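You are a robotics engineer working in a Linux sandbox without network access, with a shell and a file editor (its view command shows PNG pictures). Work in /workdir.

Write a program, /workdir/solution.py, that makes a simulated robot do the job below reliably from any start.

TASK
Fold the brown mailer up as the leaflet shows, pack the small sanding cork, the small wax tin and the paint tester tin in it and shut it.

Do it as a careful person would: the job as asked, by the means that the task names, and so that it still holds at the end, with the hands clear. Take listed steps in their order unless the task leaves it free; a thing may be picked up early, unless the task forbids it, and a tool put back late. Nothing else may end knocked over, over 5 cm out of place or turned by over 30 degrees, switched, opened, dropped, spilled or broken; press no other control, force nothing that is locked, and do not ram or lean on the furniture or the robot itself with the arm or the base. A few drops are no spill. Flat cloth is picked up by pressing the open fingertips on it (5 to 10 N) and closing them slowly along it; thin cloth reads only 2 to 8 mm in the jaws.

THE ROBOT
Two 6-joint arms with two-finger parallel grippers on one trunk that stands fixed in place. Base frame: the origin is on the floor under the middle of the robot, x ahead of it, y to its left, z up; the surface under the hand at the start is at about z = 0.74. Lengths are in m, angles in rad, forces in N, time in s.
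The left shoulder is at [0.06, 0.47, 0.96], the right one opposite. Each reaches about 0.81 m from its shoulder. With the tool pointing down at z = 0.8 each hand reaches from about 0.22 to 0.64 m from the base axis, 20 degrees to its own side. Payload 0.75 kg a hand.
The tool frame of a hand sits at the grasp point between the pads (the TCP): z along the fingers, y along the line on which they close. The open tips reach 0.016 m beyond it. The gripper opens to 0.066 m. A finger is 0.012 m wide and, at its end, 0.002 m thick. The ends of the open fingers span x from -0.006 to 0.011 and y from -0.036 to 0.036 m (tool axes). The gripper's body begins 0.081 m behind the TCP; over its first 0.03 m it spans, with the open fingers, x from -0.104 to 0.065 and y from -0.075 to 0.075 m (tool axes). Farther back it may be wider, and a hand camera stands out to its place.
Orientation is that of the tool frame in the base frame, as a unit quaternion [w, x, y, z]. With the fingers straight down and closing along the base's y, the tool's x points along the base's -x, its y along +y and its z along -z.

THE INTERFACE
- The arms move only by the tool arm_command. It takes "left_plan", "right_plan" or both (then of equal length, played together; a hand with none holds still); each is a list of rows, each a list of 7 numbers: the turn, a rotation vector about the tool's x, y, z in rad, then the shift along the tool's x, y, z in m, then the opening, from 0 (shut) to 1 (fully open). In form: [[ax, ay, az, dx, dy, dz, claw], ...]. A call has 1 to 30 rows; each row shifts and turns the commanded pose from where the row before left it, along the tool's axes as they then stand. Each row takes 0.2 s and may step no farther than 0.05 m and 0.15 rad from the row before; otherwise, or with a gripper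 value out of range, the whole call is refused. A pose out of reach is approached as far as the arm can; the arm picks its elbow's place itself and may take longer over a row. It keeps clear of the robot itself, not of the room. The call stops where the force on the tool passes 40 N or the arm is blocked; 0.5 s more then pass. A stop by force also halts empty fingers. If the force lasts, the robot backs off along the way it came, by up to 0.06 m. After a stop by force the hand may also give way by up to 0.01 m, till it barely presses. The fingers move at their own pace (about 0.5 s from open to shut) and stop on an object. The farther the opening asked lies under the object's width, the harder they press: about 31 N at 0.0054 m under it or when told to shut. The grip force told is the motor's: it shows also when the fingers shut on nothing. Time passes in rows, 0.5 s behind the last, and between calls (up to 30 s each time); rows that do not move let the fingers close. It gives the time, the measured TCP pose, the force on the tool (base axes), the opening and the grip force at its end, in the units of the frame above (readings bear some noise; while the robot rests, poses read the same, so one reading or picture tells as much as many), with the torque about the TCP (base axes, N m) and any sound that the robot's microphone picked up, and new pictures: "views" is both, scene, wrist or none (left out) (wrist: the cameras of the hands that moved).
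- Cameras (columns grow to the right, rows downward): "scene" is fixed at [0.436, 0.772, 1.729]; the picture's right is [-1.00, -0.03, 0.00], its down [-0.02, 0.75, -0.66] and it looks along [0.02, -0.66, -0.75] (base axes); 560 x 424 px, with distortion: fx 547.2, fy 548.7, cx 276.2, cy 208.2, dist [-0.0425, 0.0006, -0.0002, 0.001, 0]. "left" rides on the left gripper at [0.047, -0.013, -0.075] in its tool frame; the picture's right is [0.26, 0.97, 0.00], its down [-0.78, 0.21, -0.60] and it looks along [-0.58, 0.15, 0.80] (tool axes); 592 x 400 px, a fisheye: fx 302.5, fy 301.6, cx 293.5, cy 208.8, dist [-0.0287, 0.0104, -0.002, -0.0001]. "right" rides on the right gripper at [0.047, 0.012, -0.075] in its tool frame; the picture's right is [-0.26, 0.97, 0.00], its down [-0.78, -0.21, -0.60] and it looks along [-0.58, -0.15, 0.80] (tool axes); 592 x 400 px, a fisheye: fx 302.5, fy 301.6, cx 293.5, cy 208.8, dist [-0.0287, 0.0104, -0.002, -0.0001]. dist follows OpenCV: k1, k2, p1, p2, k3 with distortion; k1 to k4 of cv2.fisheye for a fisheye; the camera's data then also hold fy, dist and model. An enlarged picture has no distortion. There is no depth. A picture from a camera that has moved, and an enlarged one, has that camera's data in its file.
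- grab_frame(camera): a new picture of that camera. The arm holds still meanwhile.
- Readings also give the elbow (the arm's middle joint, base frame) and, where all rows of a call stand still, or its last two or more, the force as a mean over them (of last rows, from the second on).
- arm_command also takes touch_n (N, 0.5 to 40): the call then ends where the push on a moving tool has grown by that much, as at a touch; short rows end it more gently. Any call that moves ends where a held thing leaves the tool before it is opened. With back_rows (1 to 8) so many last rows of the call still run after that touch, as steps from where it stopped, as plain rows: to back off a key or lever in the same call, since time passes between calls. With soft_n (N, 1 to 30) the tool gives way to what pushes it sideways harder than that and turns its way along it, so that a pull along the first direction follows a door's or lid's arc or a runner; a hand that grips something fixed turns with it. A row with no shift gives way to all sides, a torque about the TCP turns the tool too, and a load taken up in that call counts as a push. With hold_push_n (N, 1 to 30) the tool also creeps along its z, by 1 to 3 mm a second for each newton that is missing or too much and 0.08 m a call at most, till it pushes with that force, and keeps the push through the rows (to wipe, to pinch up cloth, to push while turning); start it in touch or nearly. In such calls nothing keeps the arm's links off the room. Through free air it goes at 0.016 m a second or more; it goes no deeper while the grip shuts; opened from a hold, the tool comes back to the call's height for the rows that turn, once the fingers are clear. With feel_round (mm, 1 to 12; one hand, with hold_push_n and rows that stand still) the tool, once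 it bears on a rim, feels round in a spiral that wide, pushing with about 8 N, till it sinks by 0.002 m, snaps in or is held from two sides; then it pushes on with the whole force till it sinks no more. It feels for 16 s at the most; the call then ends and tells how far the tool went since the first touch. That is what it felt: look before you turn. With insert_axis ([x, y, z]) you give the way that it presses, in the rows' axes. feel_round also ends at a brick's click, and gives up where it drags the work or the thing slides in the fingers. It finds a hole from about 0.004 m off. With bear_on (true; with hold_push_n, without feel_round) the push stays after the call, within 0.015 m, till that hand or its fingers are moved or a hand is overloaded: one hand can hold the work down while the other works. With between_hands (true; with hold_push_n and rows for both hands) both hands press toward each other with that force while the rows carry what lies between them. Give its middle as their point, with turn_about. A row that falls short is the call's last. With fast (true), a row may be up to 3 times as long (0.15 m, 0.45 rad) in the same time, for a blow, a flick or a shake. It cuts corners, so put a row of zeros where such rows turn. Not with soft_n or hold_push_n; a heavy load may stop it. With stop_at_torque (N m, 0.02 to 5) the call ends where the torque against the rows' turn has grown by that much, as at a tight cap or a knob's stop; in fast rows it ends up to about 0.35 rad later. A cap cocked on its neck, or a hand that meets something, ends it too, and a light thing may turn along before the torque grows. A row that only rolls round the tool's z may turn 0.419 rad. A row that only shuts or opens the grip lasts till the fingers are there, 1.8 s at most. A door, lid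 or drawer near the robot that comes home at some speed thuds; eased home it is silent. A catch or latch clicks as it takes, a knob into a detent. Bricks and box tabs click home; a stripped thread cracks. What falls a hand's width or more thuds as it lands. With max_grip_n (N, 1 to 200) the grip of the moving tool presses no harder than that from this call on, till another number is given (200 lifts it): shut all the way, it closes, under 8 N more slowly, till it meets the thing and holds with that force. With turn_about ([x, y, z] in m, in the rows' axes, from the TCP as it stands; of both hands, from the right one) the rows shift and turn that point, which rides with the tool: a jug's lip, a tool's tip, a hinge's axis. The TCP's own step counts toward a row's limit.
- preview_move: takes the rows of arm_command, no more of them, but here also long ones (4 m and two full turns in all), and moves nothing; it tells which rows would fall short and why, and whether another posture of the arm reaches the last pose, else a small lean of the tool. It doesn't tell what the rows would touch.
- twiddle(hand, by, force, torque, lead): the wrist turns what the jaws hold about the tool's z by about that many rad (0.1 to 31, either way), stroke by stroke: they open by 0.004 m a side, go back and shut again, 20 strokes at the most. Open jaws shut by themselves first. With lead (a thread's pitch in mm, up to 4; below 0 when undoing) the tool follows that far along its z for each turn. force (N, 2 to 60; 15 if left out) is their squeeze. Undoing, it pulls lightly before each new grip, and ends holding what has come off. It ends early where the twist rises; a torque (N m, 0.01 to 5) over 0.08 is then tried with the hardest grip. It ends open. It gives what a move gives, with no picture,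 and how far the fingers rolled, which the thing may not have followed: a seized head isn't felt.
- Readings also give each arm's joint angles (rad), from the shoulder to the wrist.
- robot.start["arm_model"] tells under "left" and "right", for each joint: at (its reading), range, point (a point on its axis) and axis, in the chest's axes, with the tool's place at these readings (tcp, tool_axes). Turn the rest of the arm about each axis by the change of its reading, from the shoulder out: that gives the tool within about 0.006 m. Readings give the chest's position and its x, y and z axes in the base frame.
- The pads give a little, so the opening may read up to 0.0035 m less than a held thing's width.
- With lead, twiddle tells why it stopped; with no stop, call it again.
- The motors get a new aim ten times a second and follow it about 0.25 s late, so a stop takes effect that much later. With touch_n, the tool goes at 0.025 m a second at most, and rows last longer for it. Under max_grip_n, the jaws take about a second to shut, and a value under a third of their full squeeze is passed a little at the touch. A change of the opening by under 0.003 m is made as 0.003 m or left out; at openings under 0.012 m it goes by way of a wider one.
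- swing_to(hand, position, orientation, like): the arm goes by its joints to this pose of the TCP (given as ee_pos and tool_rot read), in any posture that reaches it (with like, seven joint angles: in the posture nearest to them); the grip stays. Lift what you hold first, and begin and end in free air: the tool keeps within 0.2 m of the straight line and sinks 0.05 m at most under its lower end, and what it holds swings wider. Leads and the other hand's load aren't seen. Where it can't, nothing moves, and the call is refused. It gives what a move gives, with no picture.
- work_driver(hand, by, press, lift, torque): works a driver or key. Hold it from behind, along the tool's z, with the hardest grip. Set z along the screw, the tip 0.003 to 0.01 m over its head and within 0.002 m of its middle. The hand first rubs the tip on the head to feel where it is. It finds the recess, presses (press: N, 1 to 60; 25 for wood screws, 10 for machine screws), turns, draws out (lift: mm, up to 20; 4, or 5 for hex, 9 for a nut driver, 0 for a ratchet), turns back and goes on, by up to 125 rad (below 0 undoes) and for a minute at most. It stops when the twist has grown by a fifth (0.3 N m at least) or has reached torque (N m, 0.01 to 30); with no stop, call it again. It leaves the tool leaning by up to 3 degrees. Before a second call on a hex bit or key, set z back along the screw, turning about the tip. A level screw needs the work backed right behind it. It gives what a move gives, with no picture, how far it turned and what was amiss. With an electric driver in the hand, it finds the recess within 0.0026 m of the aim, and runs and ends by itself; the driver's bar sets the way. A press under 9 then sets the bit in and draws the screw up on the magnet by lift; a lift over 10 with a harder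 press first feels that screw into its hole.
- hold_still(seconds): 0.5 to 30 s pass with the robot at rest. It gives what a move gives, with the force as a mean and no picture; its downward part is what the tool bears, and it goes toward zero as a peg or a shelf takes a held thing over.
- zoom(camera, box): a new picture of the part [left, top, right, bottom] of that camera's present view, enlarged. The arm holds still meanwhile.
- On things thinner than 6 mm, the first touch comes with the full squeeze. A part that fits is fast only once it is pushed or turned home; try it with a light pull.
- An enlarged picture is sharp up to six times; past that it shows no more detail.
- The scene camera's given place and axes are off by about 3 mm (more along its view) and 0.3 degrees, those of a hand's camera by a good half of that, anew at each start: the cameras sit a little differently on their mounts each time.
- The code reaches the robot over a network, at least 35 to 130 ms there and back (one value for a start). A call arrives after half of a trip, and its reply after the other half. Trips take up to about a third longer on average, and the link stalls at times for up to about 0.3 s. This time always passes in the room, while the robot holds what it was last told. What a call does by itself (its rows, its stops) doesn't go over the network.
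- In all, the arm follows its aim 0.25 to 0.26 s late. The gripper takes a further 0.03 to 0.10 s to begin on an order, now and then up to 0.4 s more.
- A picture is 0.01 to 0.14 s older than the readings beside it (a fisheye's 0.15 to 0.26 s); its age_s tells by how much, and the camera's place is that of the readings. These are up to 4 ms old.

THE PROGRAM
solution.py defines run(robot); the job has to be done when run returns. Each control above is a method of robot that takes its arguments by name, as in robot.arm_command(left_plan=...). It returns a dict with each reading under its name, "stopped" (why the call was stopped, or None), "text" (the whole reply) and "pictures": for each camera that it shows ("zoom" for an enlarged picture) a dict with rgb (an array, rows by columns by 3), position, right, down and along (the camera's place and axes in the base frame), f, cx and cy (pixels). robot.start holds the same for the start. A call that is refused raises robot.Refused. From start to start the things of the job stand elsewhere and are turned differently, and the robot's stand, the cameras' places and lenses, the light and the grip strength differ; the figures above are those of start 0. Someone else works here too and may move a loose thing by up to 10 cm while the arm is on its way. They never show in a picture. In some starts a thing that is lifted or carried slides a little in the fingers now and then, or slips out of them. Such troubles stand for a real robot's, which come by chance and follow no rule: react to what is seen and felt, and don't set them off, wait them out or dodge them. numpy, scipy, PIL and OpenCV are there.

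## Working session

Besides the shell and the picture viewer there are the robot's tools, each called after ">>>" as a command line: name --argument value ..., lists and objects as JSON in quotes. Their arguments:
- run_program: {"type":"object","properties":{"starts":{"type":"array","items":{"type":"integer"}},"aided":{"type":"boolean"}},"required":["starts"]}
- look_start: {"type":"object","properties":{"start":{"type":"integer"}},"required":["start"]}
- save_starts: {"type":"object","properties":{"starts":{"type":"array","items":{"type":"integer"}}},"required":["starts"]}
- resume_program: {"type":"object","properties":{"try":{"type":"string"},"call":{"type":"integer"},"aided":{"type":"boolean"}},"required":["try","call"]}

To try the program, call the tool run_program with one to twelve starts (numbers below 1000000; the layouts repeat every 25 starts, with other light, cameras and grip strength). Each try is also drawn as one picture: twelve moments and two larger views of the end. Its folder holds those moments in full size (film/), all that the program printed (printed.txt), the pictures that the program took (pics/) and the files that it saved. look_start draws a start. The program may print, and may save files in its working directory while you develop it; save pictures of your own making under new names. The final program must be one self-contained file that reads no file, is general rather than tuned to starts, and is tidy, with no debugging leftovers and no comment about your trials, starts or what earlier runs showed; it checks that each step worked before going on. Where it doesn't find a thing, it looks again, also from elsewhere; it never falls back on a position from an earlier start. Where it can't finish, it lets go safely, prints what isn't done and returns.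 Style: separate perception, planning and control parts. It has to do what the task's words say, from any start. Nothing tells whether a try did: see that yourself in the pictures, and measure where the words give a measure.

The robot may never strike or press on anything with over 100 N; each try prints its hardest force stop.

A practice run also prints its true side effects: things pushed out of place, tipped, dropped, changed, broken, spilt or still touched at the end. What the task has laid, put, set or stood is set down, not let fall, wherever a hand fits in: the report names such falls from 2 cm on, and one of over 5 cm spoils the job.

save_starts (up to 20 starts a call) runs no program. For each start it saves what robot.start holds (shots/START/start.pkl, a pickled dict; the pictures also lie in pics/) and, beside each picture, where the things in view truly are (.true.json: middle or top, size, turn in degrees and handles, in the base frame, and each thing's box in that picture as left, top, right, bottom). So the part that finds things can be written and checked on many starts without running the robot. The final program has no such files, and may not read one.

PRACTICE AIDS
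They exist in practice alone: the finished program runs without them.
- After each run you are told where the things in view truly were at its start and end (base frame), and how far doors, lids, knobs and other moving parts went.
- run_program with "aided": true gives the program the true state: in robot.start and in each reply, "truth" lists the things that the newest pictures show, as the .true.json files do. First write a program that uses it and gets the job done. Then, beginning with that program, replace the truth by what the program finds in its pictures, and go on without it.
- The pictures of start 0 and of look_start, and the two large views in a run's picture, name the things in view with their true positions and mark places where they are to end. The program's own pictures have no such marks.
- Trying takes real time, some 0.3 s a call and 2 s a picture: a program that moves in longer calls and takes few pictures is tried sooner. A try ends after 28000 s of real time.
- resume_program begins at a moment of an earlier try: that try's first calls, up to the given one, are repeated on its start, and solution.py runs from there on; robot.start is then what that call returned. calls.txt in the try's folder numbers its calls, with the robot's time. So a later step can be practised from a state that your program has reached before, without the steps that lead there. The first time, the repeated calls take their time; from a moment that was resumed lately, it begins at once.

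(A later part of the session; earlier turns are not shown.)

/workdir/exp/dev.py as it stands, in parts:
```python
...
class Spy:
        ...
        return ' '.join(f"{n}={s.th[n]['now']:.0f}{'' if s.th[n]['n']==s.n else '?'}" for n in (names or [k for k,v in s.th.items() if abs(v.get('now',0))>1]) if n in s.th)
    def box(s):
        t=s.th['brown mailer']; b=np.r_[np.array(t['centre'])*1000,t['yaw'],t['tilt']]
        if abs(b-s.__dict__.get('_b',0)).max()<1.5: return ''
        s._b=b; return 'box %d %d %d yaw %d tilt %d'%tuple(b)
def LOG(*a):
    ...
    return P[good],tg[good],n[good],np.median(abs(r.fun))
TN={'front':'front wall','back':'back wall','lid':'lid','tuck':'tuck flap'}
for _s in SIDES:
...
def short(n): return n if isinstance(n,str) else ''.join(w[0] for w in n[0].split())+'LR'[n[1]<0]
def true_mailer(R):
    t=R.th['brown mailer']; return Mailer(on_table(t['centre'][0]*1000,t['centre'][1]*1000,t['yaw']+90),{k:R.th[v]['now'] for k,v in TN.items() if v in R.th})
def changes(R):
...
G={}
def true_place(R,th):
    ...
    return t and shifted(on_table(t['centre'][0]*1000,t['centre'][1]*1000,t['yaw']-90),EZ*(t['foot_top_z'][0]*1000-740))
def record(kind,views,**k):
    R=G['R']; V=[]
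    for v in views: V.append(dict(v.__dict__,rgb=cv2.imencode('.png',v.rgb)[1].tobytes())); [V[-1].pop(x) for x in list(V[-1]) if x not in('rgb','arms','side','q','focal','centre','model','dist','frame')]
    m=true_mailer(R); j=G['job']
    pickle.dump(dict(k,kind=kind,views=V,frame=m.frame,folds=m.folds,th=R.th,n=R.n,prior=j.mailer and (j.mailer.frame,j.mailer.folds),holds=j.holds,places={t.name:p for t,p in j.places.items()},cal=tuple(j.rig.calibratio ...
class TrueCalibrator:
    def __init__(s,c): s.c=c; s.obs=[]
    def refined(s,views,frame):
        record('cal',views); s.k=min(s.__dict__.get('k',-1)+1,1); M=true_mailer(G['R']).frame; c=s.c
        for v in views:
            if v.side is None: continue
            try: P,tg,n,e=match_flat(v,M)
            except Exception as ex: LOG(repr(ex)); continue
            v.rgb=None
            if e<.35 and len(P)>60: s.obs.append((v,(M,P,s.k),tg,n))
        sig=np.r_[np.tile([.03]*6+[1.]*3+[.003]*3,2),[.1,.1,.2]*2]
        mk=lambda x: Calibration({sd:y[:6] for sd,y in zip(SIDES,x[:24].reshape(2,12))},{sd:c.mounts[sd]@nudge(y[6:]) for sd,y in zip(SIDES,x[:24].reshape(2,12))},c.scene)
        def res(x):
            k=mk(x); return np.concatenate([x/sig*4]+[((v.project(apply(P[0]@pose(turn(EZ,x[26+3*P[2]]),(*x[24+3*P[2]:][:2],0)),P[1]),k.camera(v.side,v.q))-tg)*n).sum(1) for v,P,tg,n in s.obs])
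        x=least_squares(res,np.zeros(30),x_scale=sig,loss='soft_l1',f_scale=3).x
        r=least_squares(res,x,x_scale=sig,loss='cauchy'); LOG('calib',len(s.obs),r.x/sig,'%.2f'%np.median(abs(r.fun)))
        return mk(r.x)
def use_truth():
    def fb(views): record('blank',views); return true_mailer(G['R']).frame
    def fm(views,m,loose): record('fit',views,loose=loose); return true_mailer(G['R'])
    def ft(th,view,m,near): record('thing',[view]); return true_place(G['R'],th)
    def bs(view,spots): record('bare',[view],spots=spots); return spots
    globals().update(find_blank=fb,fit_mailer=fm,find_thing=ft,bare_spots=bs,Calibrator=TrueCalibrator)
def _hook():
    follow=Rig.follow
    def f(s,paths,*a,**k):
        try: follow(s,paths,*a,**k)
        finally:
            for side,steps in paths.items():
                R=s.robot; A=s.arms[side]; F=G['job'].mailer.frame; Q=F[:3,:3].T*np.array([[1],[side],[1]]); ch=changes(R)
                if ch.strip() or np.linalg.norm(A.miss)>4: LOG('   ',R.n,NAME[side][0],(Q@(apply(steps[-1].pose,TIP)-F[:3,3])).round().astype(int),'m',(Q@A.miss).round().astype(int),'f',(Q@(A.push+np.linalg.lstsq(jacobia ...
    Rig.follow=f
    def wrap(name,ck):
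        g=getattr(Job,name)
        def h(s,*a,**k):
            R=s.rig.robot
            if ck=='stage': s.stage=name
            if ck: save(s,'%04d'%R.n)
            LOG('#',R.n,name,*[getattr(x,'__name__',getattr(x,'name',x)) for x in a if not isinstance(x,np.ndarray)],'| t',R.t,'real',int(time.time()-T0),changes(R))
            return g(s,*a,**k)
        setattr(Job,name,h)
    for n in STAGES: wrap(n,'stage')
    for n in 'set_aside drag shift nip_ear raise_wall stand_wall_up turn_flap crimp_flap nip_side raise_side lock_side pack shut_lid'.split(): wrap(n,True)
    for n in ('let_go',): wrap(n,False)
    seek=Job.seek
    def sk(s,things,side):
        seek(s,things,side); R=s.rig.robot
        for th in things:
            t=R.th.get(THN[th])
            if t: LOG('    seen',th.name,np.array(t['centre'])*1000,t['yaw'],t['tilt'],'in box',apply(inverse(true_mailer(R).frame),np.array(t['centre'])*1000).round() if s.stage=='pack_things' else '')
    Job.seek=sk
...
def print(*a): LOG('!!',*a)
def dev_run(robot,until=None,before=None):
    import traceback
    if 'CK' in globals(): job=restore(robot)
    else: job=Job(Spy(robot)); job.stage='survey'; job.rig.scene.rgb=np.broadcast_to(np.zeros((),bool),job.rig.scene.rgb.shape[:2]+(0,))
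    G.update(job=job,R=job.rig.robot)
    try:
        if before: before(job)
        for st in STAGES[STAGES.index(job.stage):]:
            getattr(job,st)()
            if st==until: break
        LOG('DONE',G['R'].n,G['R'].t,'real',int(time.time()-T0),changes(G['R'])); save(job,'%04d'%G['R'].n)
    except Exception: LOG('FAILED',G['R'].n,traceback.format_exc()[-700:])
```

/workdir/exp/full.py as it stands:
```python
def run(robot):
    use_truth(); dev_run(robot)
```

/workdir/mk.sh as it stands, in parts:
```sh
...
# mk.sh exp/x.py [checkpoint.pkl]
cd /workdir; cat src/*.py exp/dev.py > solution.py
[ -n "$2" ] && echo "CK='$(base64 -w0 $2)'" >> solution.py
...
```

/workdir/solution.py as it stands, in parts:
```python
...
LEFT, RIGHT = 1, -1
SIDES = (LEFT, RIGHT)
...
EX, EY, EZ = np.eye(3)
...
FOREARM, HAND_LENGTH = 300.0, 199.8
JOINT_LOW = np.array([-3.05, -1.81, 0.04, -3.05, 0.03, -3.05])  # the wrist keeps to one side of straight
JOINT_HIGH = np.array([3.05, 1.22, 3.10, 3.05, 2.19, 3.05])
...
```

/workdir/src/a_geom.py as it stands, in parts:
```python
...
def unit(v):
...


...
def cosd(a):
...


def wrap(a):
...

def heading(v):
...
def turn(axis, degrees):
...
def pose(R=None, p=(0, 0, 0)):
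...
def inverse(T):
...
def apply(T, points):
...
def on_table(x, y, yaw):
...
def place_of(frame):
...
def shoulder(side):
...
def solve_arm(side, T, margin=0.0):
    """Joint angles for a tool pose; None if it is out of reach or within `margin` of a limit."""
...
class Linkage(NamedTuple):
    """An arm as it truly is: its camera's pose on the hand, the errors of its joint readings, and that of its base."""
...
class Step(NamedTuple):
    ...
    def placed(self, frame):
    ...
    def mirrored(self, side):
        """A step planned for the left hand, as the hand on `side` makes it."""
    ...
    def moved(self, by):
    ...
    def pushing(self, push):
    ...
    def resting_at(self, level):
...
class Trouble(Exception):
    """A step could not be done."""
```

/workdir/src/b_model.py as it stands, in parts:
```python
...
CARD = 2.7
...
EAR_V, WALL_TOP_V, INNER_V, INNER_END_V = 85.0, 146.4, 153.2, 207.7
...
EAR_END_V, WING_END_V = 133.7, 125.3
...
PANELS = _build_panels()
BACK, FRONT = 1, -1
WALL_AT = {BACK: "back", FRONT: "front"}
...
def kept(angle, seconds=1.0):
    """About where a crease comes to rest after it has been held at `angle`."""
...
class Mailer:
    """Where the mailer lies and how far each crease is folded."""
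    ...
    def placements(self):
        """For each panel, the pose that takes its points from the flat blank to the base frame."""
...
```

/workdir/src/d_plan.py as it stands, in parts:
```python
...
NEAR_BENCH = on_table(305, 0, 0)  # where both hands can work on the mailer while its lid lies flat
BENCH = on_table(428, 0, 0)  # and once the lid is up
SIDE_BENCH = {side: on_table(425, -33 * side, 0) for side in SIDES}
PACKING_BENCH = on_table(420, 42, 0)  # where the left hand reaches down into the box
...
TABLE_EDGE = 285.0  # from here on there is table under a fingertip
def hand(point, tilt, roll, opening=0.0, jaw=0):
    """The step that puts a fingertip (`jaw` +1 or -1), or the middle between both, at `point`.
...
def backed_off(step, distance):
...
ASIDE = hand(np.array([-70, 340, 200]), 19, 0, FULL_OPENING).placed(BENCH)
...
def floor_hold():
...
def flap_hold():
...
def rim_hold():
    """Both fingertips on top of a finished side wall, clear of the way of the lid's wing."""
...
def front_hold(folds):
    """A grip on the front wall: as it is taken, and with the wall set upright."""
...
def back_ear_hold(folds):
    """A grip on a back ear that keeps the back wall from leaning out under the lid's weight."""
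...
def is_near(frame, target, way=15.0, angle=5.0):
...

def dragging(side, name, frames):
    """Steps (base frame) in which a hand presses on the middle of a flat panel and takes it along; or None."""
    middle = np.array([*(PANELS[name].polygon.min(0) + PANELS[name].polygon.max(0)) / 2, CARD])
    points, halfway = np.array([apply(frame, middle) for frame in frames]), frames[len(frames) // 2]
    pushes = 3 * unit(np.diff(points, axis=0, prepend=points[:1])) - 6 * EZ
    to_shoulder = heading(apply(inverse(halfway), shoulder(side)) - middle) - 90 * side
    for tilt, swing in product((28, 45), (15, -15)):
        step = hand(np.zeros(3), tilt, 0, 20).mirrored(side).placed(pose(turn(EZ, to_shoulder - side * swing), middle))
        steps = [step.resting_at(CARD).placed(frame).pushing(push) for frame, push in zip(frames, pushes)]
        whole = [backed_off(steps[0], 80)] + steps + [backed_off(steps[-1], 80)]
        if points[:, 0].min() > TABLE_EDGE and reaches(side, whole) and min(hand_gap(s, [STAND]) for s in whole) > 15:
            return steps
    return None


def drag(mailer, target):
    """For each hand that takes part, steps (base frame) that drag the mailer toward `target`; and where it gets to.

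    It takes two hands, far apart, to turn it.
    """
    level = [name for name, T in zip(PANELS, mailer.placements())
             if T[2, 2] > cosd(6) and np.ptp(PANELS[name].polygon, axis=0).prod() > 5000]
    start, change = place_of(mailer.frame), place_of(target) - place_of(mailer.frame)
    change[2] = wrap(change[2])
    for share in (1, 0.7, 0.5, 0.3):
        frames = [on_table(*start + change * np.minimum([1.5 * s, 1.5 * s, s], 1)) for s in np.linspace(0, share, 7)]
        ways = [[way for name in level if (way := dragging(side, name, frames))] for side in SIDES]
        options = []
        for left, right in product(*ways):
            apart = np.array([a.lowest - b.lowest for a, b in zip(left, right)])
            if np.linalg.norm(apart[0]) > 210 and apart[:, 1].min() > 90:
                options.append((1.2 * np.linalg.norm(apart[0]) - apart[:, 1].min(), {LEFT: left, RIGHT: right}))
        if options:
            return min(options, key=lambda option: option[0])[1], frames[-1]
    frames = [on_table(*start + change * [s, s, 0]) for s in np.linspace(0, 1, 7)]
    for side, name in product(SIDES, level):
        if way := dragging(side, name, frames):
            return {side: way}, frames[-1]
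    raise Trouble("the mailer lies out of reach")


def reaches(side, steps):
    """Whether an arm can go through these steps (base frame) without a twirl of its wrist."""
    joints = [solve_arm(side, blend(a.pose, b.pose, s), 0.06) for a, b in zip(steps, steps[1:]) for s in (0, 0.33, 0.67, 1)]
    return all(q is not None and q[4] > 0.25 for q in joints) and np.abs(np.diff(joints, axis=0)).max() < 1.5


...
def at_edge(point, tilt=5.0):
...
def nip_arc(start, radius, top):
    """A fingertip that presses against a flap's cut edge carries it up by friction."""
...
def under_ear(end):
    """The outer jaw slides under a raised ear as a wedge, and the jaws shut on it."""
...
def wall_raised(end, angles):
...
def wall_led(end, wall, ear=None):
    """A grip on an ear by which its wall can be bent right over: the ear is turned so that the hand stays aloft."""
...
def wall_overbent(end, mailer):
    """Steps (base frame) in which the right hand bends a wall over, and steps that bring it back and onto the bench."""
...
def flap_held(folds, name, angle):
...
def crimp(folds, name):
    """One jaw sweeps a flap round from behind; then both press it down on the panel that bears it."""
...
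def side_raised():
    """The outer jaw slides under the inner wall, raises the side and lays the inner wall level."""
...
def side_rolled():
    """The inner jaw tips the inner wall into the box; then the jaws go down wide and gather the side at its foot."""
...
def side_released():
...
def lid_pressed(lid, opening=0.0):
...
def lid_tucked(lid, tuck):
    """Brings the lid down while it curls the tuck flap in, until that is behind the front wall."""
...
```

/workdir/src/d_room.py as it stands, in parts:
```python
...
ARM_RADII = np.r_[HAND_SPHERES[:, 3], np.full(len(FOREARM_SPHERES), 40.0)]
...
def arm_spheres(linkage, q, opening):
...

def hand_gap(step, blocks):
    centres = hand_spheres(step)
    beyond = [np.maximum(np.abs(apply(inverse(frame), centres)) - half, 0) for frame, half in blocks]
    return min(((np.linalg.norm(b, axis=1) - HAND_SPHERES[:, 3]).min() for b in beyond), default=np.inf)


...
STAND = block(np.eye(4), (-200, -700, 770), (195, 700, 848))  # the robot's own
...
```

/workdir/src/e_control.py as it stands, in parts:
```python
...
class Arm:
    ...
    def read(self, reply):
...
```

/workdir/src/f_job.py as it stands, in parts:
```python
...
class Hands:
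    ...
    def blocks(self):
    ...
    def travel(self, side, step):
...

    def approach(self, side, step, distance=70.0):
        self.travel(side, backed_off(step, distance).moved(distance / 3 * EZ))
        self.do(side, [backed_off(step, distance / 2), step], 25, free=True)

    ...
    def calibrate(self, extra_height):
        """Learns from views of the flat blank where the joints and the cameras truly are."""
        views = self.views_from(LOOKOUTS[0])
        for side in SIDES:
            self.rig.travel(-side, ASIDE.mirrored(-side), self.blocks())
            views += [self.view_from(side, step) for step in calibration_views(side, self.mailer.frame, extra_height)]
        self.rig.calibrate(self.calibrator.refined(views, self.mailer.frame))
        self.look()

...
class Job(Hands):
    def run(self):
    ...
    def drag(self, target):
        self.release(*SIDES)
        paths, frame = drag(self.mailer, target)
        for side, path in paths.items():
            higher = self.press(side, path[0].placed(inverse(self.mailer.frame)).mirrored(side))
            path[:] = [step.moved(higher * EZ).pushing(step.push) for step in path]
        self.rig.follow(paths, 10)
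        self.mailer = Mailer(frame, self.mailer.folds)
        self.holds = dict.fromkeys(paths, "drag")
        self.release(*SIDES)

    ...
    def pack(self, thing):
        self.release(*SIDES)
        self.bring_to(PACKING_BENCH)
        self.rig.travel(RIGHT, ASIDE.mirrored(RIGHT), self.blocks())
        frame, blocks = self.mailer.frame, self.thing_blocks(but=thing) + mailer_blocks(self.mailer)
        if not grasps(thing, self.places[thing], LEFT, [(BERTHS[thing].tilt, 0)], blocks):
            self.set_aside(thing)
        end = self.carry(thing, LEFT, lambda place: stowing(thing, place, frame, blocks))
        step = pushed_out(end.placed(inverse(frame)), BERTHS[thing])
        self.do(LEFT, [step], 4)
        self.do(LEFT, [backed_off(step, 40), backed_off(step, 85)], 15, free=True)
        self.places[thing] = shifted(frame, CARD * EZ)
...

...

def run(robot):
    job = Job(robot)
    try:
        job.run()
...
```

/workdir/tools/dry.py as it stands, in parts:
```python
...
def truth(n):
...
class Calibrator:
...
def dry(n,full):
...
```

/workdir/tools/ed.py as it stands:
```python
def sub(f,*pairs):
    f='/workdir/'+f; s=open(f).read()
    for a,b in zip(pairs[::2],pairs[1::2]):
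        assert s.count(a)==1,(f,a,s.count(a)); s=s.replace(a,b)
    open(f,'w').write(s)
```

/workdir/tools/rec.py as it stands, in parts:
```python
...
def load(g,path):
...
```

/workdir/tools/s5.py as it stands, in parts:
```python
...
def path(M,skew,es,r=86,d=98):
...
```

```bash
cd /workdir && cat > tools/d1.py <<'E'
__name__='x'
exec(open('/workdir/tools/dry.py').read())
for n in map(int,sys.argv[1:]):
    M,P=truth(n); out=[place_of(M).round()]
    m=Mailer(M)
    for k in range(8):
        if is_near(m.frame,NEAR_BENCH): break
        try: paths,f=drag(m,NEAR_BENCH)
        except Trouble as t: out.append(t); break
        out.append({'LR'[s<0]:apply(inverse(m.frame),p[0].lowest)[:2].round().astype(int).tolist() for s,p in paths.items()}); m=Mailer(f); out.append(place_of(f).round())
    print(n,*out)
E
python3 tools/d1.py 0 2 3 4 23
cat > /tmp/a.py <<'E'
__name__='x'
exec(open('/workdir/tools/dry.py').read())
frames=[on_table(305,0,y) for y in np.linspace(10,0,7)]
for side in SIDES:
  for name in ('floor','lid','tuck',('outer',side),('inner',side)):
    middle = np.array([*(PANELS[name].polygon.min(0) + PANELS[name].polygon.max(0)) / 2, CARD]); halfway=frames[3]
    to_shoulder = heading(apply(inverse(halfway), shoulder(side)) - middle) - 90 * side
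    for tilt, swing in product((28, 45), (15, -15)):
        step = hand(np.zeros(3), tilt, 0, 20).mirrored(side).placed(pose(turn(EZ, to_shoulder - side * swing), middle))
        steps = [step.resting_at(CARD).placed(frame) for frame in frames]
        whole = [backed_off(steps[0], 80)] + steps + [backed_off(steps[-1], 80)]
        print(side,name,tilt,swing,reaches(side,whole),round(min(hand_gap(s, [STAND]) for s in whole)),solve_arm(side,steps[0].pose),steps[0].lowest)
E
python3 /tmp/a.py | head -20
```

```text
0 [ 346. -193.    5.] {'L': [9, 188], 'R': [153, 3]} [ 328. -106.    3.] {'L': [9, 123], 'R': [231, 3]} [317. -58.   2.] {'L': [9, 6]} [305.   0.   2.]
2 [ 301. -124.   25.] {'L': [11, 2]} [305.   0.  25.] {'L': [173, 6], 'R': [-10, -113]} [305.   0.  17.] {'L': [173, 7], 'R': [-10, -114]} [305.   0.  12.] {'L': [172, 8], 'R': [-11, -115]} [305.   0.   9.] {'L': [10, 6]} [305.   0.   9.] {'L': [10, 6]} [305.   0.   9.] {'L': [10, 6]} [305.   0.   9.] {'L': [10, 6]} [305.   0.   9.]
3 [ 398. -101.  -26.] {'L': [-2, 128], 'R': [230, 0]} [328. -25. -13.] {'L': [5, 191], 'R': [153, -1]} [318. -14.  -9.] {'L': [7, 126], 'R': [230, 0]} [312.  -8.  -6.] {'L': [8, 8]} [305.   0.  -6.] {'L': [8, 8]} [305.   0.  -6.] {'L': [8, 8]} [305.   0.  -6.] {'L': [8, 8]} [305.   0.  -6.] {'L': [8, 8]} [305.   0.  -6.]
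4 [ 493. -242.  -33.] {'R': [153, -2]} [305.   0. -33.] {'L': [3, 128], 'R': [231, -3]} [305.   0. -23.] {'L': [5, 127], 'R': [230, -2]} [305.   0. -16.] {'L': [6, 126], 'R': [230, -1]} [305.   0. -11.] {'L': [7, 8]} [305.   0. -11.] {'L': [7, 8]} [305.   0. -11.] {'L': [7, 8]} [305.   0. -11.] {'L': [7, 8]} [305.   0. -11.]
23 [ 448.  -99. -138.] {'R': [9, -7]} [ 305.    0. -138.] {'L': [-11, 1]} [ 305.    0. -138.] {'L': [-11, 1]} [ 305.    0. -138.] {'L': [-11, 1]} [ 305.    0. -138.] {'L': [-11, 1]} [ 305.    0. -138.] {'L': [-11, 1]} [ 305.    0. -138.] {'L': [-11, 1]} [ 305.    0. -138.] {'L': [-11, 1]} [ 305.    0. -138.]
1 floor 28 15 True 17 [-1.1  0.7  1.7 -0.4  0.3  0.6] [313.1   7.6 742.7]
1 floor 28 -15 True 12 [-1.2  0.7  1.7  0.6  0.4 -0.9] [308.2  10.7 742.7]
1 floor 45 15 True 9 [-1.   0.7  2.  -2.5  0.3  2.7] [313.4   6.7 742.7]
1 floor 45 -15 True -17 [-1.2  0.7  1.9  2.   0.4 -2.4] [308.9  10.  742.7]
1 lid 28 15 True 165 [-0.8  0.8  1.4 -0.2  0.5  0.4] [472.4  37.9 742.7]
1 lid 28 -15 True 140 [-0.9  0.9  1.3  0.4  0.5 -0.7] [466.9  39.6 742.7]
1 lid 45 15 False 134 [-0.8  0.8  1.6 -1.9  0.2  2. ] [472.9  37.1 742.7]
1 lid 45 -15 False 105 [-0.9  0.8  1.6  1.6  0.3 -1.9] [467.8  39.1 742.7]
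1 tuck 28 15 True 235 [-0.7  1.   1.1 -0.2  0.6  0.4] [547.7  51.8 742.7]
1 tuck 28 -15 True 212 [-0.8  1.   1.   0.3  0.7 -0.6] [542.1  53.  742.7]
1 tuck 45 15 False 203 [-0.7  0.9  1.4 -1.1  0.2  1.3] [548.3  51.1 742.7]
1 tuck 45 -15 False 156 [-0.8  0.9  1.3  1.2  0.3 -1.4] [543.   52.6 742.7]
1 ('outer', 1) 28 15 False -6 [-1.   0.5  2.2 -1.6  0.1  1.8] [291.8 124.  742.7]
1 ('outer', 1) 28 -15 False -6 [-1.1  0.5  2.2  1.3  0.2 -1.8] [286.6 126.5 742.7]
1 ('outer', 1) 45 15 False -16 [-0.9  0.5  2.4 -2.8  0.5  3. ] [292.2 123.1 742.7]
1 ('outer', 1) 45 -15 False -22 [-1.2  0.5  2.3  2.4  0.6 -2.9] [287.4 125.9 742.7]
1 ('inner', 1) 28 15 False -18 [-0.9  0.4  2.4 -2.6  0.2  2.7] [279.9 188.2 742.7]
1 ('inner', 1) 28 -15 False -17 [-1.1  0.4  2.4  1.8  0.2 -2.3] [274.5 190.2 742.7]
1 ('inner', 1) 45 15 False -22 None [280.3 187.4 742.7]
1 ('inner', 1) 45 -15 False -36 [-1.2  0.5  2.5  2.4  0.7 -3. ] [275.3 189.7 742.7]
```

```bash
cd /workdir && python3 - <<'E'
import sys,re; sys.path.insert(0,'tools')
from ed import sub
s=open('src/d_plan.py').read()
a=s.index('def dragging('); b=s.index('def reaches(')
s=s[:a]+'''def dragging(side, name, frames):
    """Steps (base frame) in which a hand presses on the middle of a flat panel and takes it along; or None."""
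    middle = np.array([*(PANELS[name].polygon.min(0) + PANELS[name].polygon.max(0)) / 2, CARD])
    points, halfway = np.array([apply(frame, middle) for frame in frames]), frames[len(frames) // 2]
    if points[:, 0].min() < TABLE_EDGE:
        return None
    pushes = 3 * unit(np.diff(points, axis=0, prepend=points[:1])) - 6 * EZ
    to_shoulder = heading(apply(inverse(halfway), shoulder(side)) - middle) - 90 * side
    for tilt, swing in ((28, 15), (45, 45), (8, 20), (45, 15), (45, -15)):
        step = hand(np.zeros(3), tilt, 0, 20).mirrored(side).placed(pose(turn(EZ, to_shoulder - side * swing), middle))
        steps = [step.resting_at(CARD).placed(frame).pushing(push) for frame, push in zip(frames, pushes)]
        whole = [backed_off(steps[0], 80)] + steps + [backed_off(steps[-1], 80)]
        if reaches(side, whole) and min(hand_gap(s, [STAND]) for s in whole) > 8:
            return steps
    return None


def drag(mailer, target):
    """For each hand that takes part, steps (base frame) that drag the mailer toward `target`; and where it gets to.

    It takes two hands, far apart, to turn it; while much of the turn is left, they keep it farther from the robot.
    """
    level = [name for name, T in zip(PANELS, mailer.placements())
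             if T[2, 2] > cosd(6) and np.ptp(PANELS[name].polygon, axis=0).prod() > 5000]
    start, change = place_of(mailer.frame), place_of(target) - place_of(mailer.frame)
    change[2] = wrap(change[2])

    def course(way, turning):
        whole = change + np.interp((1 - turning) * abs(change[2]), [10, 60], [0, 65]) * EX
        return [on_table(*start + s * whole * [way, way, turning]) for s in np.linspace(0, 1, 7)]

    for frames in (course(*shares) for shares in ((1, 1), (1, 0.6), (0.7, 0.7), (0.7, 0.35), (0.4, 0.3))):
        ways = [[way for name in level if (way := dragging(side, name, frames))] for side in SIDES]
        options = [(abs(apart - 260) - min(gap, 60), {LEFT: left, RIGHT: right}) for left, right in product(*ways)
                   if (apart := np.linalg.norm(left[0].lowest - right[0].lowest)) > 200
                   and (gap := min(map(arms_gap, left, right))) > 25]
        if options:
            return min(options, key=lambda option: option[0])[1], frames[-1]
    frames = course(1, 0)
    for side, name in product(SIDES, level):
        if way := dragging(side, name, frames):
            return {side: way}, frames[-1]
    raise Trouble("the mailer lies out of reach")


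'''+s[b:]
open('src/d_plan.py','w').write(s)
sub('src/d_room.py','''def hand_gap(step, blocks):''','''def arms_gap(left, right):
    """How near the arms come to each other with the hands at these steps."""
    a, b = (arm_spheres(Linkage(side, None), solve_arm(side, step.pose), step.opening) for side, step in zip(SIDES, (left, right)))
    return (cdist(a, b) - ARM_RADII - ARM_RADII[:, None]).min()


def hand_gap(step, blocks):''')
E
time python3 tools/d1.py $(seq 0 24)
```

```text
0 [ 346. -193.    5.] {'L': [11, 118], 'R': [231, 3]} [305.   0.   0.]
1 [375. -88. -54.] {'L': [2, 11], 'R': [234, -7]} [320.   0. -22.] {'L': [9, 188], 'R': [153, -2]} [305.   0.   0.]
2 [ 301. -124.   25.] {'L': [173, 7], 'R': [-11, -183]} [305.   0.   0.]
3 [ 398. -101.  -26.] {'L': [10, 122], 'R': [230, 0]} [305.   0.   0.]
4 [ 493. -242.  -33.] {'R': [-6, -9]} [335.   0. -33.] {'L': [8, 189], 'R': [153, -2]} [305.   0.   0.]
5 [327. -82. -11.] {'L': [10, 120], 'R': [230, 1]} [305.   0.   0.]
6 [ 355. -141.  -10.] {'L': [10, 120], 'R': [230, 1]} [305.   0.   0.]
7 [ 406. -163.  -11.] {'L': [10, 120], 'R': [230, 2]} [305.   0.   0.]
8 [234. -98.   1.] {'L': [92, 7]} [305.   0.   1.]
9 [ 330. -315.   23.] {'R': [-11, -1]} [322.   0.  23.] {'L': [172, 8], 'R': [-11, -184]} [305.   0.   0.]
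10 [355. -33. -33.] {'L': [9, 123], 'R': [-10, -123]} [305.   0.   0.]
11 [ 326. -136.   18.] {'L': [11, 117], 'R': [231, 3]} [305.   0.   0.]
12 [306. -81.   1.] {'L': [172, 8], 'R': [-10, -186]} [305.   0.   0.]
13 [ 339. -198.  -21.] {'L': [10, 121], 'R': [230, 1]} [305.   0.   0.]
14 [ 382. -235.  -15.] {'L': [10, 186], 'R': [153, 1]} [305.   0.   0.]
15 [259.  -7. -12.] {'L': [10, 186], 'R': [153, -1]} [305.   0.   0.]
16 [372.   6. -33.] {'L': [9, 123], 'R': [-7, -125]} [305.   0.   0.]
17 [ 343. -159.   30.] {'L': [175, 0], 'R': [-11, -178]} [305.   0.   0.]
18 [ 391. -201.  -24.] {'L': [6, 126], 'R': [230, 0]} [305.   0. -10.] {'L': [10, 120], 'R': [230, 0]} [305.   0.   0.]
19 [297. -59.   0.] {'L': [248, 8], 'R': [-9, -7]} [305.   0.   0.]
20 [ 399. -178.  -38.] {'L': [1, 193], 'R': [153, -2]} [ 370. -107.  -27.] {'L': [10, 122], 'R': [230, 0]} [305.   0.   0.]
21 [ 415. -153.  -85.] {'L': [-88, 10], 'R': [161, -10]} [397. -92. -59.] {'L': [1, 11], 'R': [234, -8]} [323.   0. -24.] {'L': [9, 188], 'R': [153, -2]} [305.   0.   0.]
22 [339. -79.  39.] {'L': [173, 6], 'R': [-11, -178]} [305.   0.   0.]
23 [ 448.  -99. -138.] {'L': [-6, -108], 'R': [2, 171]} [417. -59. -97.] {'L': [-4, 10], 'R': [235, -9]} [342.   0. -39.] {'L': [3, 193], 'R': [153, -3]} [305.   0.   0.]
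24 [ 424. -118.  -92.] {'L': [-82, 11], 'R': [163, -11]} [386. -35. -60.] {'L': [5, 127], 'R': [234, -8]} [323.   0. -24.] {'L': [9, 188], 'R': [153, -2]} [305.   0.   0.]
real	0m9.543s
user	0m9.458s
sys	0m0.045s
```

```bash
cd /workdir && python3 - <<'E'
import sys,re; sys.path.insert(0,'tools')
from ed import sub
sub('src/f_job.py',
'''    def approach(self, side, step, distance=70.0):''','''    def stand_aside(self, side):
        self.rig.travel(side, ASIDE.mirrored(side), self.blocks())

    def approach(self, side, step, distance=70.0):''',
'''            self.rig.travel(-side, ASIDE.mirrored(-side), self.blocks())
            views +=''','''            self.stand_aside(-side)
            views +=''',
'''                self.rig.travel(-side, ASIDE.mirrored(-side), self.blocks())
''','''                self.stand_aside(-side)
''',
'''        self.rig.travel(RIGHT, ASIDE.mirrored(RIGHT), self.blocks())
''','''        self.stand_aside(RIGHT)
''',
'''        paths, frame = drag(self.mailer, target)
''','''        paths, frame = drag(self.mailer, target)
        self.stand_aside(RIGHT if LEFT in paths else LEFT)
''')
s=open('exp/dev.py').read()
a=s.index('_half=['); b=s.index("TN={'front'")
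s=s[:a]+s[b:]
a=s.index('def record('); b=s.index('def _hook(')
s=s[:a]+'''def record(kind,views,**k):
    R=G['R']; V=[]
    for v in views: V.append({x:(y if x!='rgb' else cv2.imencode('.png',y)[1].tobytes()) for x,y in v.__dict__.items() if x in('rgb','arms','side','q','focal','centre','model','dist','frame','white')})
    m=true_mailer(R); j=G['job']; c=j.rig.calibration
    pickle.dump(dict(k,kind=kind,views=V,frame=m.frame,folds=m.folds,th=R.th,n=R.n,prior=j.mailer and (j.mailer.frame,j.mailer.folds),holds=j.holds,places={t.name:p for t,p in j.places.items()},cal=({s:tuple(l) for s,l in c.arms.items()},c.scene)),open(f'rec_{R.n:04d}_{kind}.pkl','wb'))
def watch():
    o=dict(globals())
    def fb(views):
        r=o['find_blank'](views); record('blank',views); LOG('    blank',None if r is None else place_of(r),place_of(true_mailer(G['R']).frame)); return r
    def fm(views,m,loose):
        r=o['fit_mailer'](views,m,loose); R=G['R']; record('fit',views,loose=loose,got=r and (r.frame,r.folds)); t=true_mailer(R)
        if r is None: LOG('    ??',R.n,'fit None',changes(R)); return r
        d=place_of(r.frame)-place_of(t.frame)-G.setdefault('gauge',0); fresh=lambda k:R.th.get(TN[k],{}).get('n',0)>=R.n-2
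        bad=[f'{short(k)} {r.folds[k]:.0f}/{t.folds[k]:.0f}' for k in TN if fresh(k) and abs(r.folds[k]-t.folds[k])>4]
        if not R.th: LOG('    saw',R.n,place_of(r.frame).round(),*[f'{short(k)}={r.folds[k]:.0f}' for k in TN if abs(r.folds[k]-G.setdefault('f',{}).get(k,0))>3 or k in loose]); G['f']=r.folds
        elif bad or abs(d).max()>2.5: LOG('    ??',R.n,'fit',d,*bad); G['gauge']+=d*[1,1,0]
        return r
    def ft(th,view):
        r=o['find_thing'](th,view); record('thing',[view]); t=true_place(G['R'],th)
        if r is None or t is None or abs((place_of(r)-place_of(t)-G.get('gauge',0))[:2]).max()>3: LOG('    ?',G['R'].n,th.name,None if r is None else place_of(r).round(),None if t is None else place_of(t).round())
        return r
    def bs(view,spots): r=o['bare_spots'](view,spots); record('bare',[view],spots=spots); return r
    ref=Calibrator.refined
    def rf(s,views,frame):
        record('cal',views); r=ref(s,views,frame); LOG('    cal',len(views),len(s.sightings),*[(a.offsets*1000).round() for a in r.arms.values()]); return r
    Calibrator.refined=rf
    globals().update(find_blank=fb,fit_mailer=fm,find_thing=ft,bare_spots=bs)
'''+s[b:]
s=s.replace("    t=R.th['brown mailer']; return Mailer(","    if 'brown mailer' not in R.th: return Mailer(BENCH)\n    t=R.th['brown mailer']; return Mailer(")
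s=s.replace("    def box(s):\n","    def box(s):\n        if 'brown mailer' not in s.th: return ''\n")
s=s.replace("np.zeros((),bool),job.rig.scene.rgb.shape[:2]+(0,))","np.zeros((),bool),job.rig.scene.rgb.shape[:2]+(0,))")
open('exp/dev.py','w').write(s)
open('exp/full.py','w').write("def run(robot):\n    watch(); dev_run(robot)\n")
E
python3 tools/dry.py $(seq 0 12) > /tmp/d1.txt 2>&1 & cd /workdir; python3 tools/dry.py $(seq 13 24) > /tmp/d2.txt 2>&1; wait; cat /tmp/d1.txt /tmp/d2.txt; python3 tools/dryclear.py
```

```text
0 t247 pics 51 cpu2 [13, 13] pL15>[330 400] sL48>[370  20] sL0>[330 500] wL0>[430 400] drag2
1 t236 pics 49 cpu2 [11, 13] pL0>[330 400] wL0>[330 500] sL0>[430 400] drag2 drag2
2 t214 pics 47 cpu2 [12, 13] wL0>[330 400] sL0>[330 500] pL0>[430 400] drag2
3 t206 pics 46 cpu1 [11, 13] sL0>[330 400] wL0>[330 500] pL30>[430 400] drag2
4 t245 pics 51 cpu2 [13, 13] wL0>[330 400] pL30>[330 500] sL0>[430 400] drag1 drag2
5 t210 pics 46 cpu1 [11, 13] wL0>[330 400] pL0>[330 500] sL0>[430 400] drag2
6 t221 pics 48 cpu2 [13, 13] sL0>[330 400] pL0>[330 500] wL0>[430 400] drag2
/workdir/tools/dry.py:31: RuntimeWarning: invalid value encountered in arccos
  if st.opening>th.width: del S['held'][th]; S['log'].append(f"{th.name[0]}{'LR'[side<0]}{np.degrees(np.arccos(-st.pose[2,2])):.0f}>{p[:2,3].round().astype(int)}")
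7 t209 pics 47 cpu1 [12, 13] wL0>[330 400] sL0>[330 500] pLnan>[430 400] drag2
8 t208 pics 47 cpu1 [12, 13] pL0>[330 400] wL0>[330 500] sL0>[430 400] drag1
9 t242 pics 51 cpu2 [13, 13] sL0>[330 400] wL0>[330 500] pL30>[430 400] drag1 drag2 find_blank/views_from/travel:L limit
10 t200 pics 45 cpu2 [10, 13] wL0>[330 400] pL0>[330 500] sL0>[430 400] drag2
11 t220 pics 48 cpu1 [13, 13] pL0>[330 400] sL0>[330 500] wL0>[430 400] drag2
12 t222 pics 48 cpu1 [13, 13] sL0>[330 400] pL0>[330 500] wL0>[430 400] drag2
13 t244 pics 51 cpu2 [13, 13] wL0>[330 400] pL0>[330 500] sR30>[320  20] sL0>[430 400] drag2
14 t244 pics 51 cpu2 [13, 13] wL0>[330 400] pL15>[330 500] sR15>[320  20] sL0>[430 400] drag2
/workdir/tools/dry.py:31: RuntimeWarning: invalid value encountered in arccos
  if st.opening>th.width: del S['held'][th]; S['log'].append(f"{th.name[0]}{'LR'[side<0]}{np.degrees(np.arccos(-st.pose[2,2])):.0f}>{p[:2,3].round().astype(int)}")
15 t219 pics 48 cpu1 [13, 13] sL0>[330 400] pL0>[330 500] wLnan>[430 400] drag2
16 t196 pics 45 cpu1 [10, 13] sL0>[330 400] pL0>[330 500] wL0>[430 400] drag2
17 t216 pics 48 cpu1 [13, 13] wL0>[330 400] pL0>[330 500] sL0>[430 400] drag2
18 t248 pics 51 cpu2 [13, 13] sL0>[330 400] pL15>[330 500] wL0>[430 400] drag2 drag2
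19 t217 pics 48 cpu1 [13, 13] sL0>[330 425] pL0>[330 525] wL0>[430 400] drag2
20 t236 pics 50 cpu2 [12, 13] pL0>[330 400] sL0>[330 500] wL0>[430 400] drag2 drag2
21 t268 pics 53 cpu3 [12, 13] pL0>[330 400] wL0>[330 500] sL0>[430 400] drag2 drag2 drag2
22 t214 pics 47 cpu1 [12, 13] sL0>[330 400] wL0>[330 500] pL15>[430 400] drag2
23 t263 pics 51 cpu3 [10, 13] wL0>[330 400] pL0>[330 500] sL30>[430 400] drag2 drag2 drag2
24 t270 pics 53 cpu2 [12, 13] wL0>[330 400] pL0>[330 500] sL0>[430 400] drag2 drag2 drag2
The mailer is folded, packed and shut.
19 t999 pics 160 cpu4 [13, 13] sL0>[330 425] pL0>[330 525] wL0>[430 400] sL16>[427   5] wL5>[408  57] pL27>[448  42] fold_flaps/turn_flap/_play:L jump fold_flaps/turn_flap/_play:R jump stand_wall_up/raise_wall/_play:R jump travel/travel/_play:L limit
set_aside/carry/_play L  Ld405/plat 10@2/3
fold_sides/lock_side/_play L  Lrail/Rrail -2@2/3
pack/carry/_play L  Lfing+/innerR 2@0/2
pack_things/pack/_play L  Lfing+/innerR -2@3/5, Lfing+/topR -1@3/5, Ltip+/innerR 2@3/5
pack_things/pack/_play L  Lfing-/innerL 1@3/5, Lfing-/topL 2@3/5, Lfing+/front 2@3/5
pack/carry/_play L  Ld405/plat 0@4/17
pack/carry/_play L  Lfing-/innerL 2@0/2, Lfing+/front 3@0/2
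pack_things/pack/_play L  Lfing-/innerL 2@0/2, Lfing+/front 3@0/2
shut/shut_lid/_play L  Lrail/tuck -7@18/20
```

```bash
cd /workdir && cat > tools/reach.py <<'E'
__name__='x'
exec(open('/workdir/tools/clear.py').read())
rng=np.random.default_rng(0)
def strokes(side,w,f):
    "name, bench, steps (left hand, mailer frame)"
    L=LEFT; F=Mailer(None,{'back':w,'front':f}).folds
    def app(st,d=70): return [backed_off(st,d).moved(d/3*EZ),backed_off(st,d/2),st]
    if side==LEFT: yield 'floor_hold',NEAR_BENCH,app(floor_hold().moved(10*EZ))+[floor_hold()]
    if side==LEFT: yield 'floor_hold2',BENCH,app(floor_hold().moved(10*EZ))+[floor_hold()]
    if side==RIGHT:
        for end,B in ((BACK,NEAR_BENCH),(FRONT,BENCH)):
            s=np.array([end*78,EAR_END_V,0.]); arc=nip_arc(s,49,36)
            yield f'nip{end}',B,app(at_edge(s+[0,5,10]))+arc+app(arc[-1].moved([0,15,10]))[::-1]
            u=under_ear(end); top=80 if end==BACK else 58; r=wall_raised(end,[*np.linspace(0,top,5),kept(top)])
            yield f'raise{end}',B,app(u[0])+u+r+app(r[-1])[::-1]
            yield f'led{end}',B,app(wall_led(end,kept(top)+rng.uniform(-8,5),rng.uniform(15,30)))
            m=Mailer(B,{WALL_AT[end]:kept(top)}); o,b=wall_overbent(end,m)
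            yield f'over{end}',None,[x.mirrored(RIGHT) for x in o+b+app(b[-1],80)[::-1]]
    yield 'flap_hold',BENCH,app(flap_hold().moved(10*EZ))+[flap_hold()]
    for e in ('back ear','front ear'):
        n=(e,L); a=rng.uniform(-10,8)
        yield 'turn '+e,BENCH,app(flap_held(F,n,a))+[flap_held(F,n,x) for x in (*np.linspace(a,122,7),95,68)]+app(flap_held(F,n,68),60)[::-1]
        c=crimp(F|{n:rng.uniform(60,72)},n); yield 'crimp '+e,BENCH,app(c[0],40)+c+c[::-1]+app(c[0],45)[::-1]
    h=front_hold(F); yield 'front_hold',BENCH,app(h[0])+h
    yield 'front_hold2',SIDE_BENCH[-side],app(h[0])+h+app(h[1])[::-1]
    yield 'front_hold3',SIDE_BENCH[side],app(h[0])+h+app(h[1])[::-1]
    B=SIDE_BENCH[side]; s=np.array([-10,INNER_END_V,0.]); arc=nip_arc(s,58,46)
    yield 'nipside',B,app(at_edge(s+[0,5,10]))+arc+app(arc[-1].moved([0,15,10]))[::-1]
    r=side_raised(); yield 'raiseside',B,app(r[0])+r+r[10:5:-1]+app(r[6])[::-1]
    r=side_rolled(); yield 'roll',B,[r[0].moved([0,35,5])]+r+side_released()+app(side_released()[-1])[::-1]
    if side==RIGHT: h=back_ear_hold(F|{('back ear',L):88}); yield 'earhold',SIDE_BENCH[-side],app(h[0])+h+app(h[1])[::-1]
    B=PACKING_BENCH; F=F|{'back':90,'front':90,'lid':rng.uniform(-6,6)}
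    yield 'rim',B,app(rim_hold().moved(10*EZ))+[rim_hold()]
    n=('wing',L); yield 'turn wing',B,app(flap_held(F,n,0))+[flap_held(F,n,x) for x in (*np.linspace(0,122,7),95,68)]+app(flap_held(F,n,68),60)[::-1]
    c=crimp(F|{n:rng.uniform(60,72)},n); yield 'crimp wing',B,app(c[0],40)+c+c[::-1]+app(c[0],45)[::-1]
    if side==LEFT:
        n='tuck'; yield 'tuck',B,app(flap_held(F,n,0))+[flap_held(F,n,x) for x in (*np.linspace(0,95,7),52)]+app(flap_held(F,n,52),60)[::-1]
        r=lid_tucked(F['lid'],52); yield 'lid',B,[r[0].moved([40,20,30])]+r+[lid_pressed(a) for a in (80,90,75,60)]+app(lid_pressed(60))[::-1]
def margins(side,T):
    "least margin to joint limits (rad) and of reach (mm/300)"
    global JOINT_LOW,JOINT_HIGH
    lo,hi=JOINT_LOW,JOINT_HIGH; JOINT_LOW,JOINT_HIGH=lo-9,hi+9
    q=solve_arm(side,T); JOINT_LOW,JOINT_HIGH=lo,hi
    r=605.8-np.linalg.norm(T[:3,3]-HAND_LENGTH*T[:3,2]-shoulder(side))
    if q is None: return np.r_[np.ones(6),r/100],np.zeros(6)
    return np.r_[np.minimum(q-lo,hi-q),r/100],q
def main(only=None,dx=12,dyaw=4,N=40,wall=(68,86)):
    out={}
    for side in SIDES:
        for k in range(N):
            d=pose(turn(EZ,rng.uniform(-dyaw,dyaw)),[*rng.uniform(-dx,dx,2),0])
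            for name,B,steps in strokes(side,*rng.uniform(*wall,2)):
                if only and only not in name: continue
                M,Q=zip(*[margins(side,(np.eye(4) if B is None else B@d)@s.mirrored(side).pose) for s in steps]); M=np.array(M)
                i,j=np.unravel_index(M.argmin(),M.shape); out.setdefault((name,side),[]).append((M.min(),i,j,len(steps),abs(np.diff(Q,axis=0)).max()))
    for (name,side),v in out.items():
        v=sorted(v); jump=max(x[4] for x in v)
        if v[0][0]<.17 or jump>1.3: print(name,'LR'[side<0],'min %.2f med %.2f'%(v[0][0],v[len(v)//2][0]),'step %d/%d joint %d'%(v[0][1],v[0][3],v[0][2]+1),'jump %.1f'%jump)
import sys
if sys.argv[0].endswith('reach.py'): main()
E
python3 tools/reach.py; python3 -c "
import pickle;s=pickle.load(open('shots/0/start.pkl','rb'));m=s['arm_model']
for k in('left','right'): print([j['range'] for j in m[k]['joints']] if 'joints' in m[k] else m[k].keys())"
```

```text
turn back ear L min -0.00 med 0.13 step 9/15 joint 2 jump 2.0
crimp back ear L min 0.12 med 0.25 step 11/24 joint 2 jump 0.1
crimp front ear L min -0.09 med 0.06 step 10/24 joint 6 jump 6.3
front_hold L min 0.02 med 0.25 step 2/5 joint 5 jump 0.9
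front_hold2 L min 0.03 med 0.24 step 1/8 joint 5 jump 1.3
front_hold3 L min 0.06 med 0.27 step 2/8 joint 5 jump 0.7
lid L min -0.28 med 0.11 step 0/18 joint 7 jump 1.6
raise1 R min 0.17 med 0.24 step 13/24 joint 2 jump 2.1
raise-1 R min -0.08 med 0.23 step 8/24 joint 4 jump 1.1
led-1 R min -0.09 med 0.14 step 2/3 joint 4 jump 0.2
turn back ear R min -0.01 med 0.14 step 9/15 joint 2 jump 2.1
crimp back ear R min 0.11 med 0.23 step 11/24 joint 2 jump 0.1
crimp front ear R min -0.09 med 0.04 step 2/24 joint 6 jump 6.3
front_hold R min -0.02 med 0.22 step 2/5 joint 5 jump 0.7
front_hold2 R min -0.05 med 0.22 step 2/8 joint 6 jump 5.8
front_hold3 R min 0.04 med 0.23 step 2/8 joint 5 jump 1.0
turn wing R min -0.13 med 0.10 step 9/15 joint 7 jump 1.5
dict_keys(['at', 'range', 'point', 'axis', 'slides', 'tcp', 'tool_axes'])
dict_keys(['at', 'range', 'point', 'axis', 'slides', 'tcp', 'tool_axes'])
```

```bash
cd /workdir && python3 -c "
import pickle;s=pickle.load(open('shots/0/start.pkl','rb'));m=s['arm_model']
for k in('left','right'): print(m[k]['range'])"
cat > /tmp/a.py <<'E'
exec(open('/workdir/tools/reach.py').read())
np.set_printoptions(precision=2)
for name,B,steps in strokes(RIGHT,78,78):
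    if name in('turn back ear','crimp front ear','front_hold','front_hold2','raise-1','led-1','turn wing'):
        print(name)
        for i,s in enumerate(steps[:12] if 'crimp' in name else steps):
            m,q=margins(RIGHT,B@s.mirrored(RIGHT).pose)
            if i%2==1 or len(steps)<6: print('  ',i,q,'%.0f'%(m[6]*100))
E
python3 /tmp/a.py; cat tools/opt.py
```

```text
[[-3.05433, 3.05433], [-1.81514, 1.22173], [0.0, 0.0], [0.03491, 3.10669], [-3.05433, 3.05433], [-1.8326, 2.19911], [-3.05433, 3.05433]]
[[-3.05433, 3.05433], [-1.81514, 1.22173], [0.0, 0.0], [0.03491, 3.10669], [-3.05433, 3.05433], [-1.8326, 2.19911], [-3.05433, 3.05433]]
raise-1
   1 [ 0.42  0.53  2.23  1.72  0.9  -1.11] 286
   3 [ 0.5   0.61  2.16  1.81  0.87 -1.14] 270
   5 [ 0.56  0.65  2.12  1.87  0.85 -1.14] 259
   7 [ 0.89  0.54  2.18  2.78  0.44 -1.71] 275
   9 [ 0.91  0.54  2.16  2.82  0.33 -1.76] 270
   11 [ 0.89  0.55  2.18  2.82  0.37 -1.78] 275
   13 [ 0.88  0.56  2.2   2.82  0.39 -1.79] 279
   15 [ 0.88  0.56  2.2   2.82  0.39 -1.79] 279
   17 [ 0.69  0.57  1.96  1.26  0.56 -0.1 ] 220
   19 [0.56 0.77 1.6  1.01 1.09 0.41] 144
   21 [ 0.72  0.55  2.01  1.41  0.46 -0.27] 233
   23 [0.63 0.28 2.12 1.09 0.57 0.01] 259
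led-1
   0 [ 0.84  0.55  2.63  3.02  1.23 -1.51] 396
   1 [ 0.86  0.71  2.47  3.04  1.23 -1.51] 352
   2 [ 0.87  0.76  2.35  3.05  1.16 -1.5 ] 317
turn back ear
   1 [ 0.41  0.76  1.43  0.91  0.97 -1.55] 111
   3 [ 0.46  0.83  1.39  0.94  0.92 -1.55] 104
   5 [ 0.65  0.64  1.67  0.61  0.36 -0.63] 158
   7 [ 0.88  0.69  1.54 -0.63  0.59  1.24] 132
   9 [ 0.99  1.05  0.86 -0.64  1.36  1.68] 33
   11 [ 0.8   0.64  1.64 -0.37  0.38  0.75] 151
   13 [ 0.81  0.55  1.7  -0.36  0.41  0.75] 164
crimp front ear
   1 [ 0.52  0.6   2.18  1.99  0.87 -3.  ] 273
   3 [ 0.56  0.65  2.13  2.03  0.86 -3.01] 261
   5 [ 0.58  0.66  2.08  2.02  0.84 -2.97] 250
   7 [ 0.61  0.67  2.05  2.03  0.82 -2.94] 241
   9 [ 0.64  0.68  2.02  2.06  0.8  -2.94] 236
   11 [ 0.66  0.68  2.02  2.09  0.79 -2.95] 236
front_hold
   0 [ 0.84  0.32  1.93  0.61  0.4  -1.3 ] 214
   1 [ 0.86  0.48  1.88  0.78  0.31 -1.47] 203
   2 [ 0.88  0.59  1.8   0.85  0.27 -1.52] 186
   3 [ 0.88  0.59  1.8   0.85  0.27 -1.52] 186
   4 [ 0.8   0.65  1.66  0.79  0.55 -1.4 ] 155
front_hold2
   1 [ 0.81  0.42  2.    0.95  0.3  -1.69] 229
   3 [ 0.83  0.53  1.92  1.06  0.26 -1.78] 212
   5 [ 0.75  0.59  1.78  0.87  0.53 -1.53] 180
   7 [ 0.68  0.35  1.85  0.7   0.69 -1.39] 196
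turn wing
   1 [ 0.6   0.59  1.32  0.52  0.97 -1.21] 94
   3 [ 0.63  0.67  1.3   0.53  0.91 -1.22] 89
   5 [ 0.8   0.53  1.55  0.05  0.53 -0.1 ] 134
   7 [ 0.98  0.64  1.36 -0.53  0.84  1.12] 99
   9 [ 1.04  1.03  0.61 -0.53  1.52  1.63] 13
   11 [ 0.93  0.58  1.47 -0.44  0.68  0.83] 119
   13 [ 0.95  0.5   1.51 -0.43  0.72  0.83] 126
# parameter search for strokes
import os; os.environ['OMP_NUM_THREADS']='1'; os.environ['OPENBLAS_NUM_THREADS']='1'
exec(open('/workdir/tools/clear.py').read())
import multiprocessing as mp
def rate(frames,ign=(),tips=(),lim=14):
    "frames: (mailer,{side:step in base}); ign: panels fingers may touch; tips: panels tips may touch. Returns sorted margins"
    w,Q=check('',frames,lim=lim,skip=tuple(tips)+tuple(ign),quiet=True)
    c=[(round(float(d),1),f'{a}/{b}@{i}') for (a,b),(d,i) in w.items() if not (a[1:4] in('fin','tip') and b in ign)]
    c=[(((d*2+4 if d>0 else d*8+4) if n[1:4] in('fin','tip') and '/plat' not in n else d),n) for d,n in c]
    for s,q in Q.items():
        if not q: continue
        q=np.array(q); L='LR'[s<0]
        c+=[((q[:,2].min()-12)*.8,L+'sing'),((125-q[:,2].max())*1.2,L+'q5'),((175-abs(q[:,[1,3]]).max())*.8,L+'q46'),((603-q[:,0].max())/2,L+'reach')]
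        if len(q)>1 and abs(np.diff(q[:,1:],axis=0)).max()>150: c.append((-30,L+'flip'))
    return sorted((round(float(d),1),n) for d,n in c)
def cost(c,lim=14): return sum(max(0,lim-d)**2*(1 if i==0 else .25) for i,(d,n) in enumerate(c))
def _ev(p): 
    c=_F(**p); return cost(c)+_REG(p),c
def optimise(F,space,n=240,rounds=5,seed=0,top=3,reg=lambda p:0,init=()):
    global _F,_REG; _F=F; _REG=reg; rng=np.random.default_rng(seed); R=[]
    with mp.Pool() as pool:
        for r in range(rounds):
            P=list(init) if r==0 else []
            for i in range(n if r==0 else n//2):
                if r==0: P.append({k:(v[rng.integers(len(v))] if isinstance(v,list) else round(rng.uniform(*v))) for k,v in space.items()})
                else:
                    b=R[min(int(rng.exponential(4)),len(R)-1)][2]
                    P.append({k:(b[k] if isinstance(v,list) else round(np.clip(b[k]+rng.normal()*(v[1]-v[0])*.2/r,*v))) for k,v in space.items()})
            R+=[(*e,p) for e,p in zip(pool.map(_ev,P),P)]; R.sort(key=lambda t:t[0])
    for e,c,p in R[:top]: print('%.0f'%e,' '.join(f'{k}={v}' for k,v in p.items()),[x for x in c[:4] if x[0]<14])
    return R[0][2]
def B(m,side,s): return s.mirrored(side).placed(m.frame)
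```

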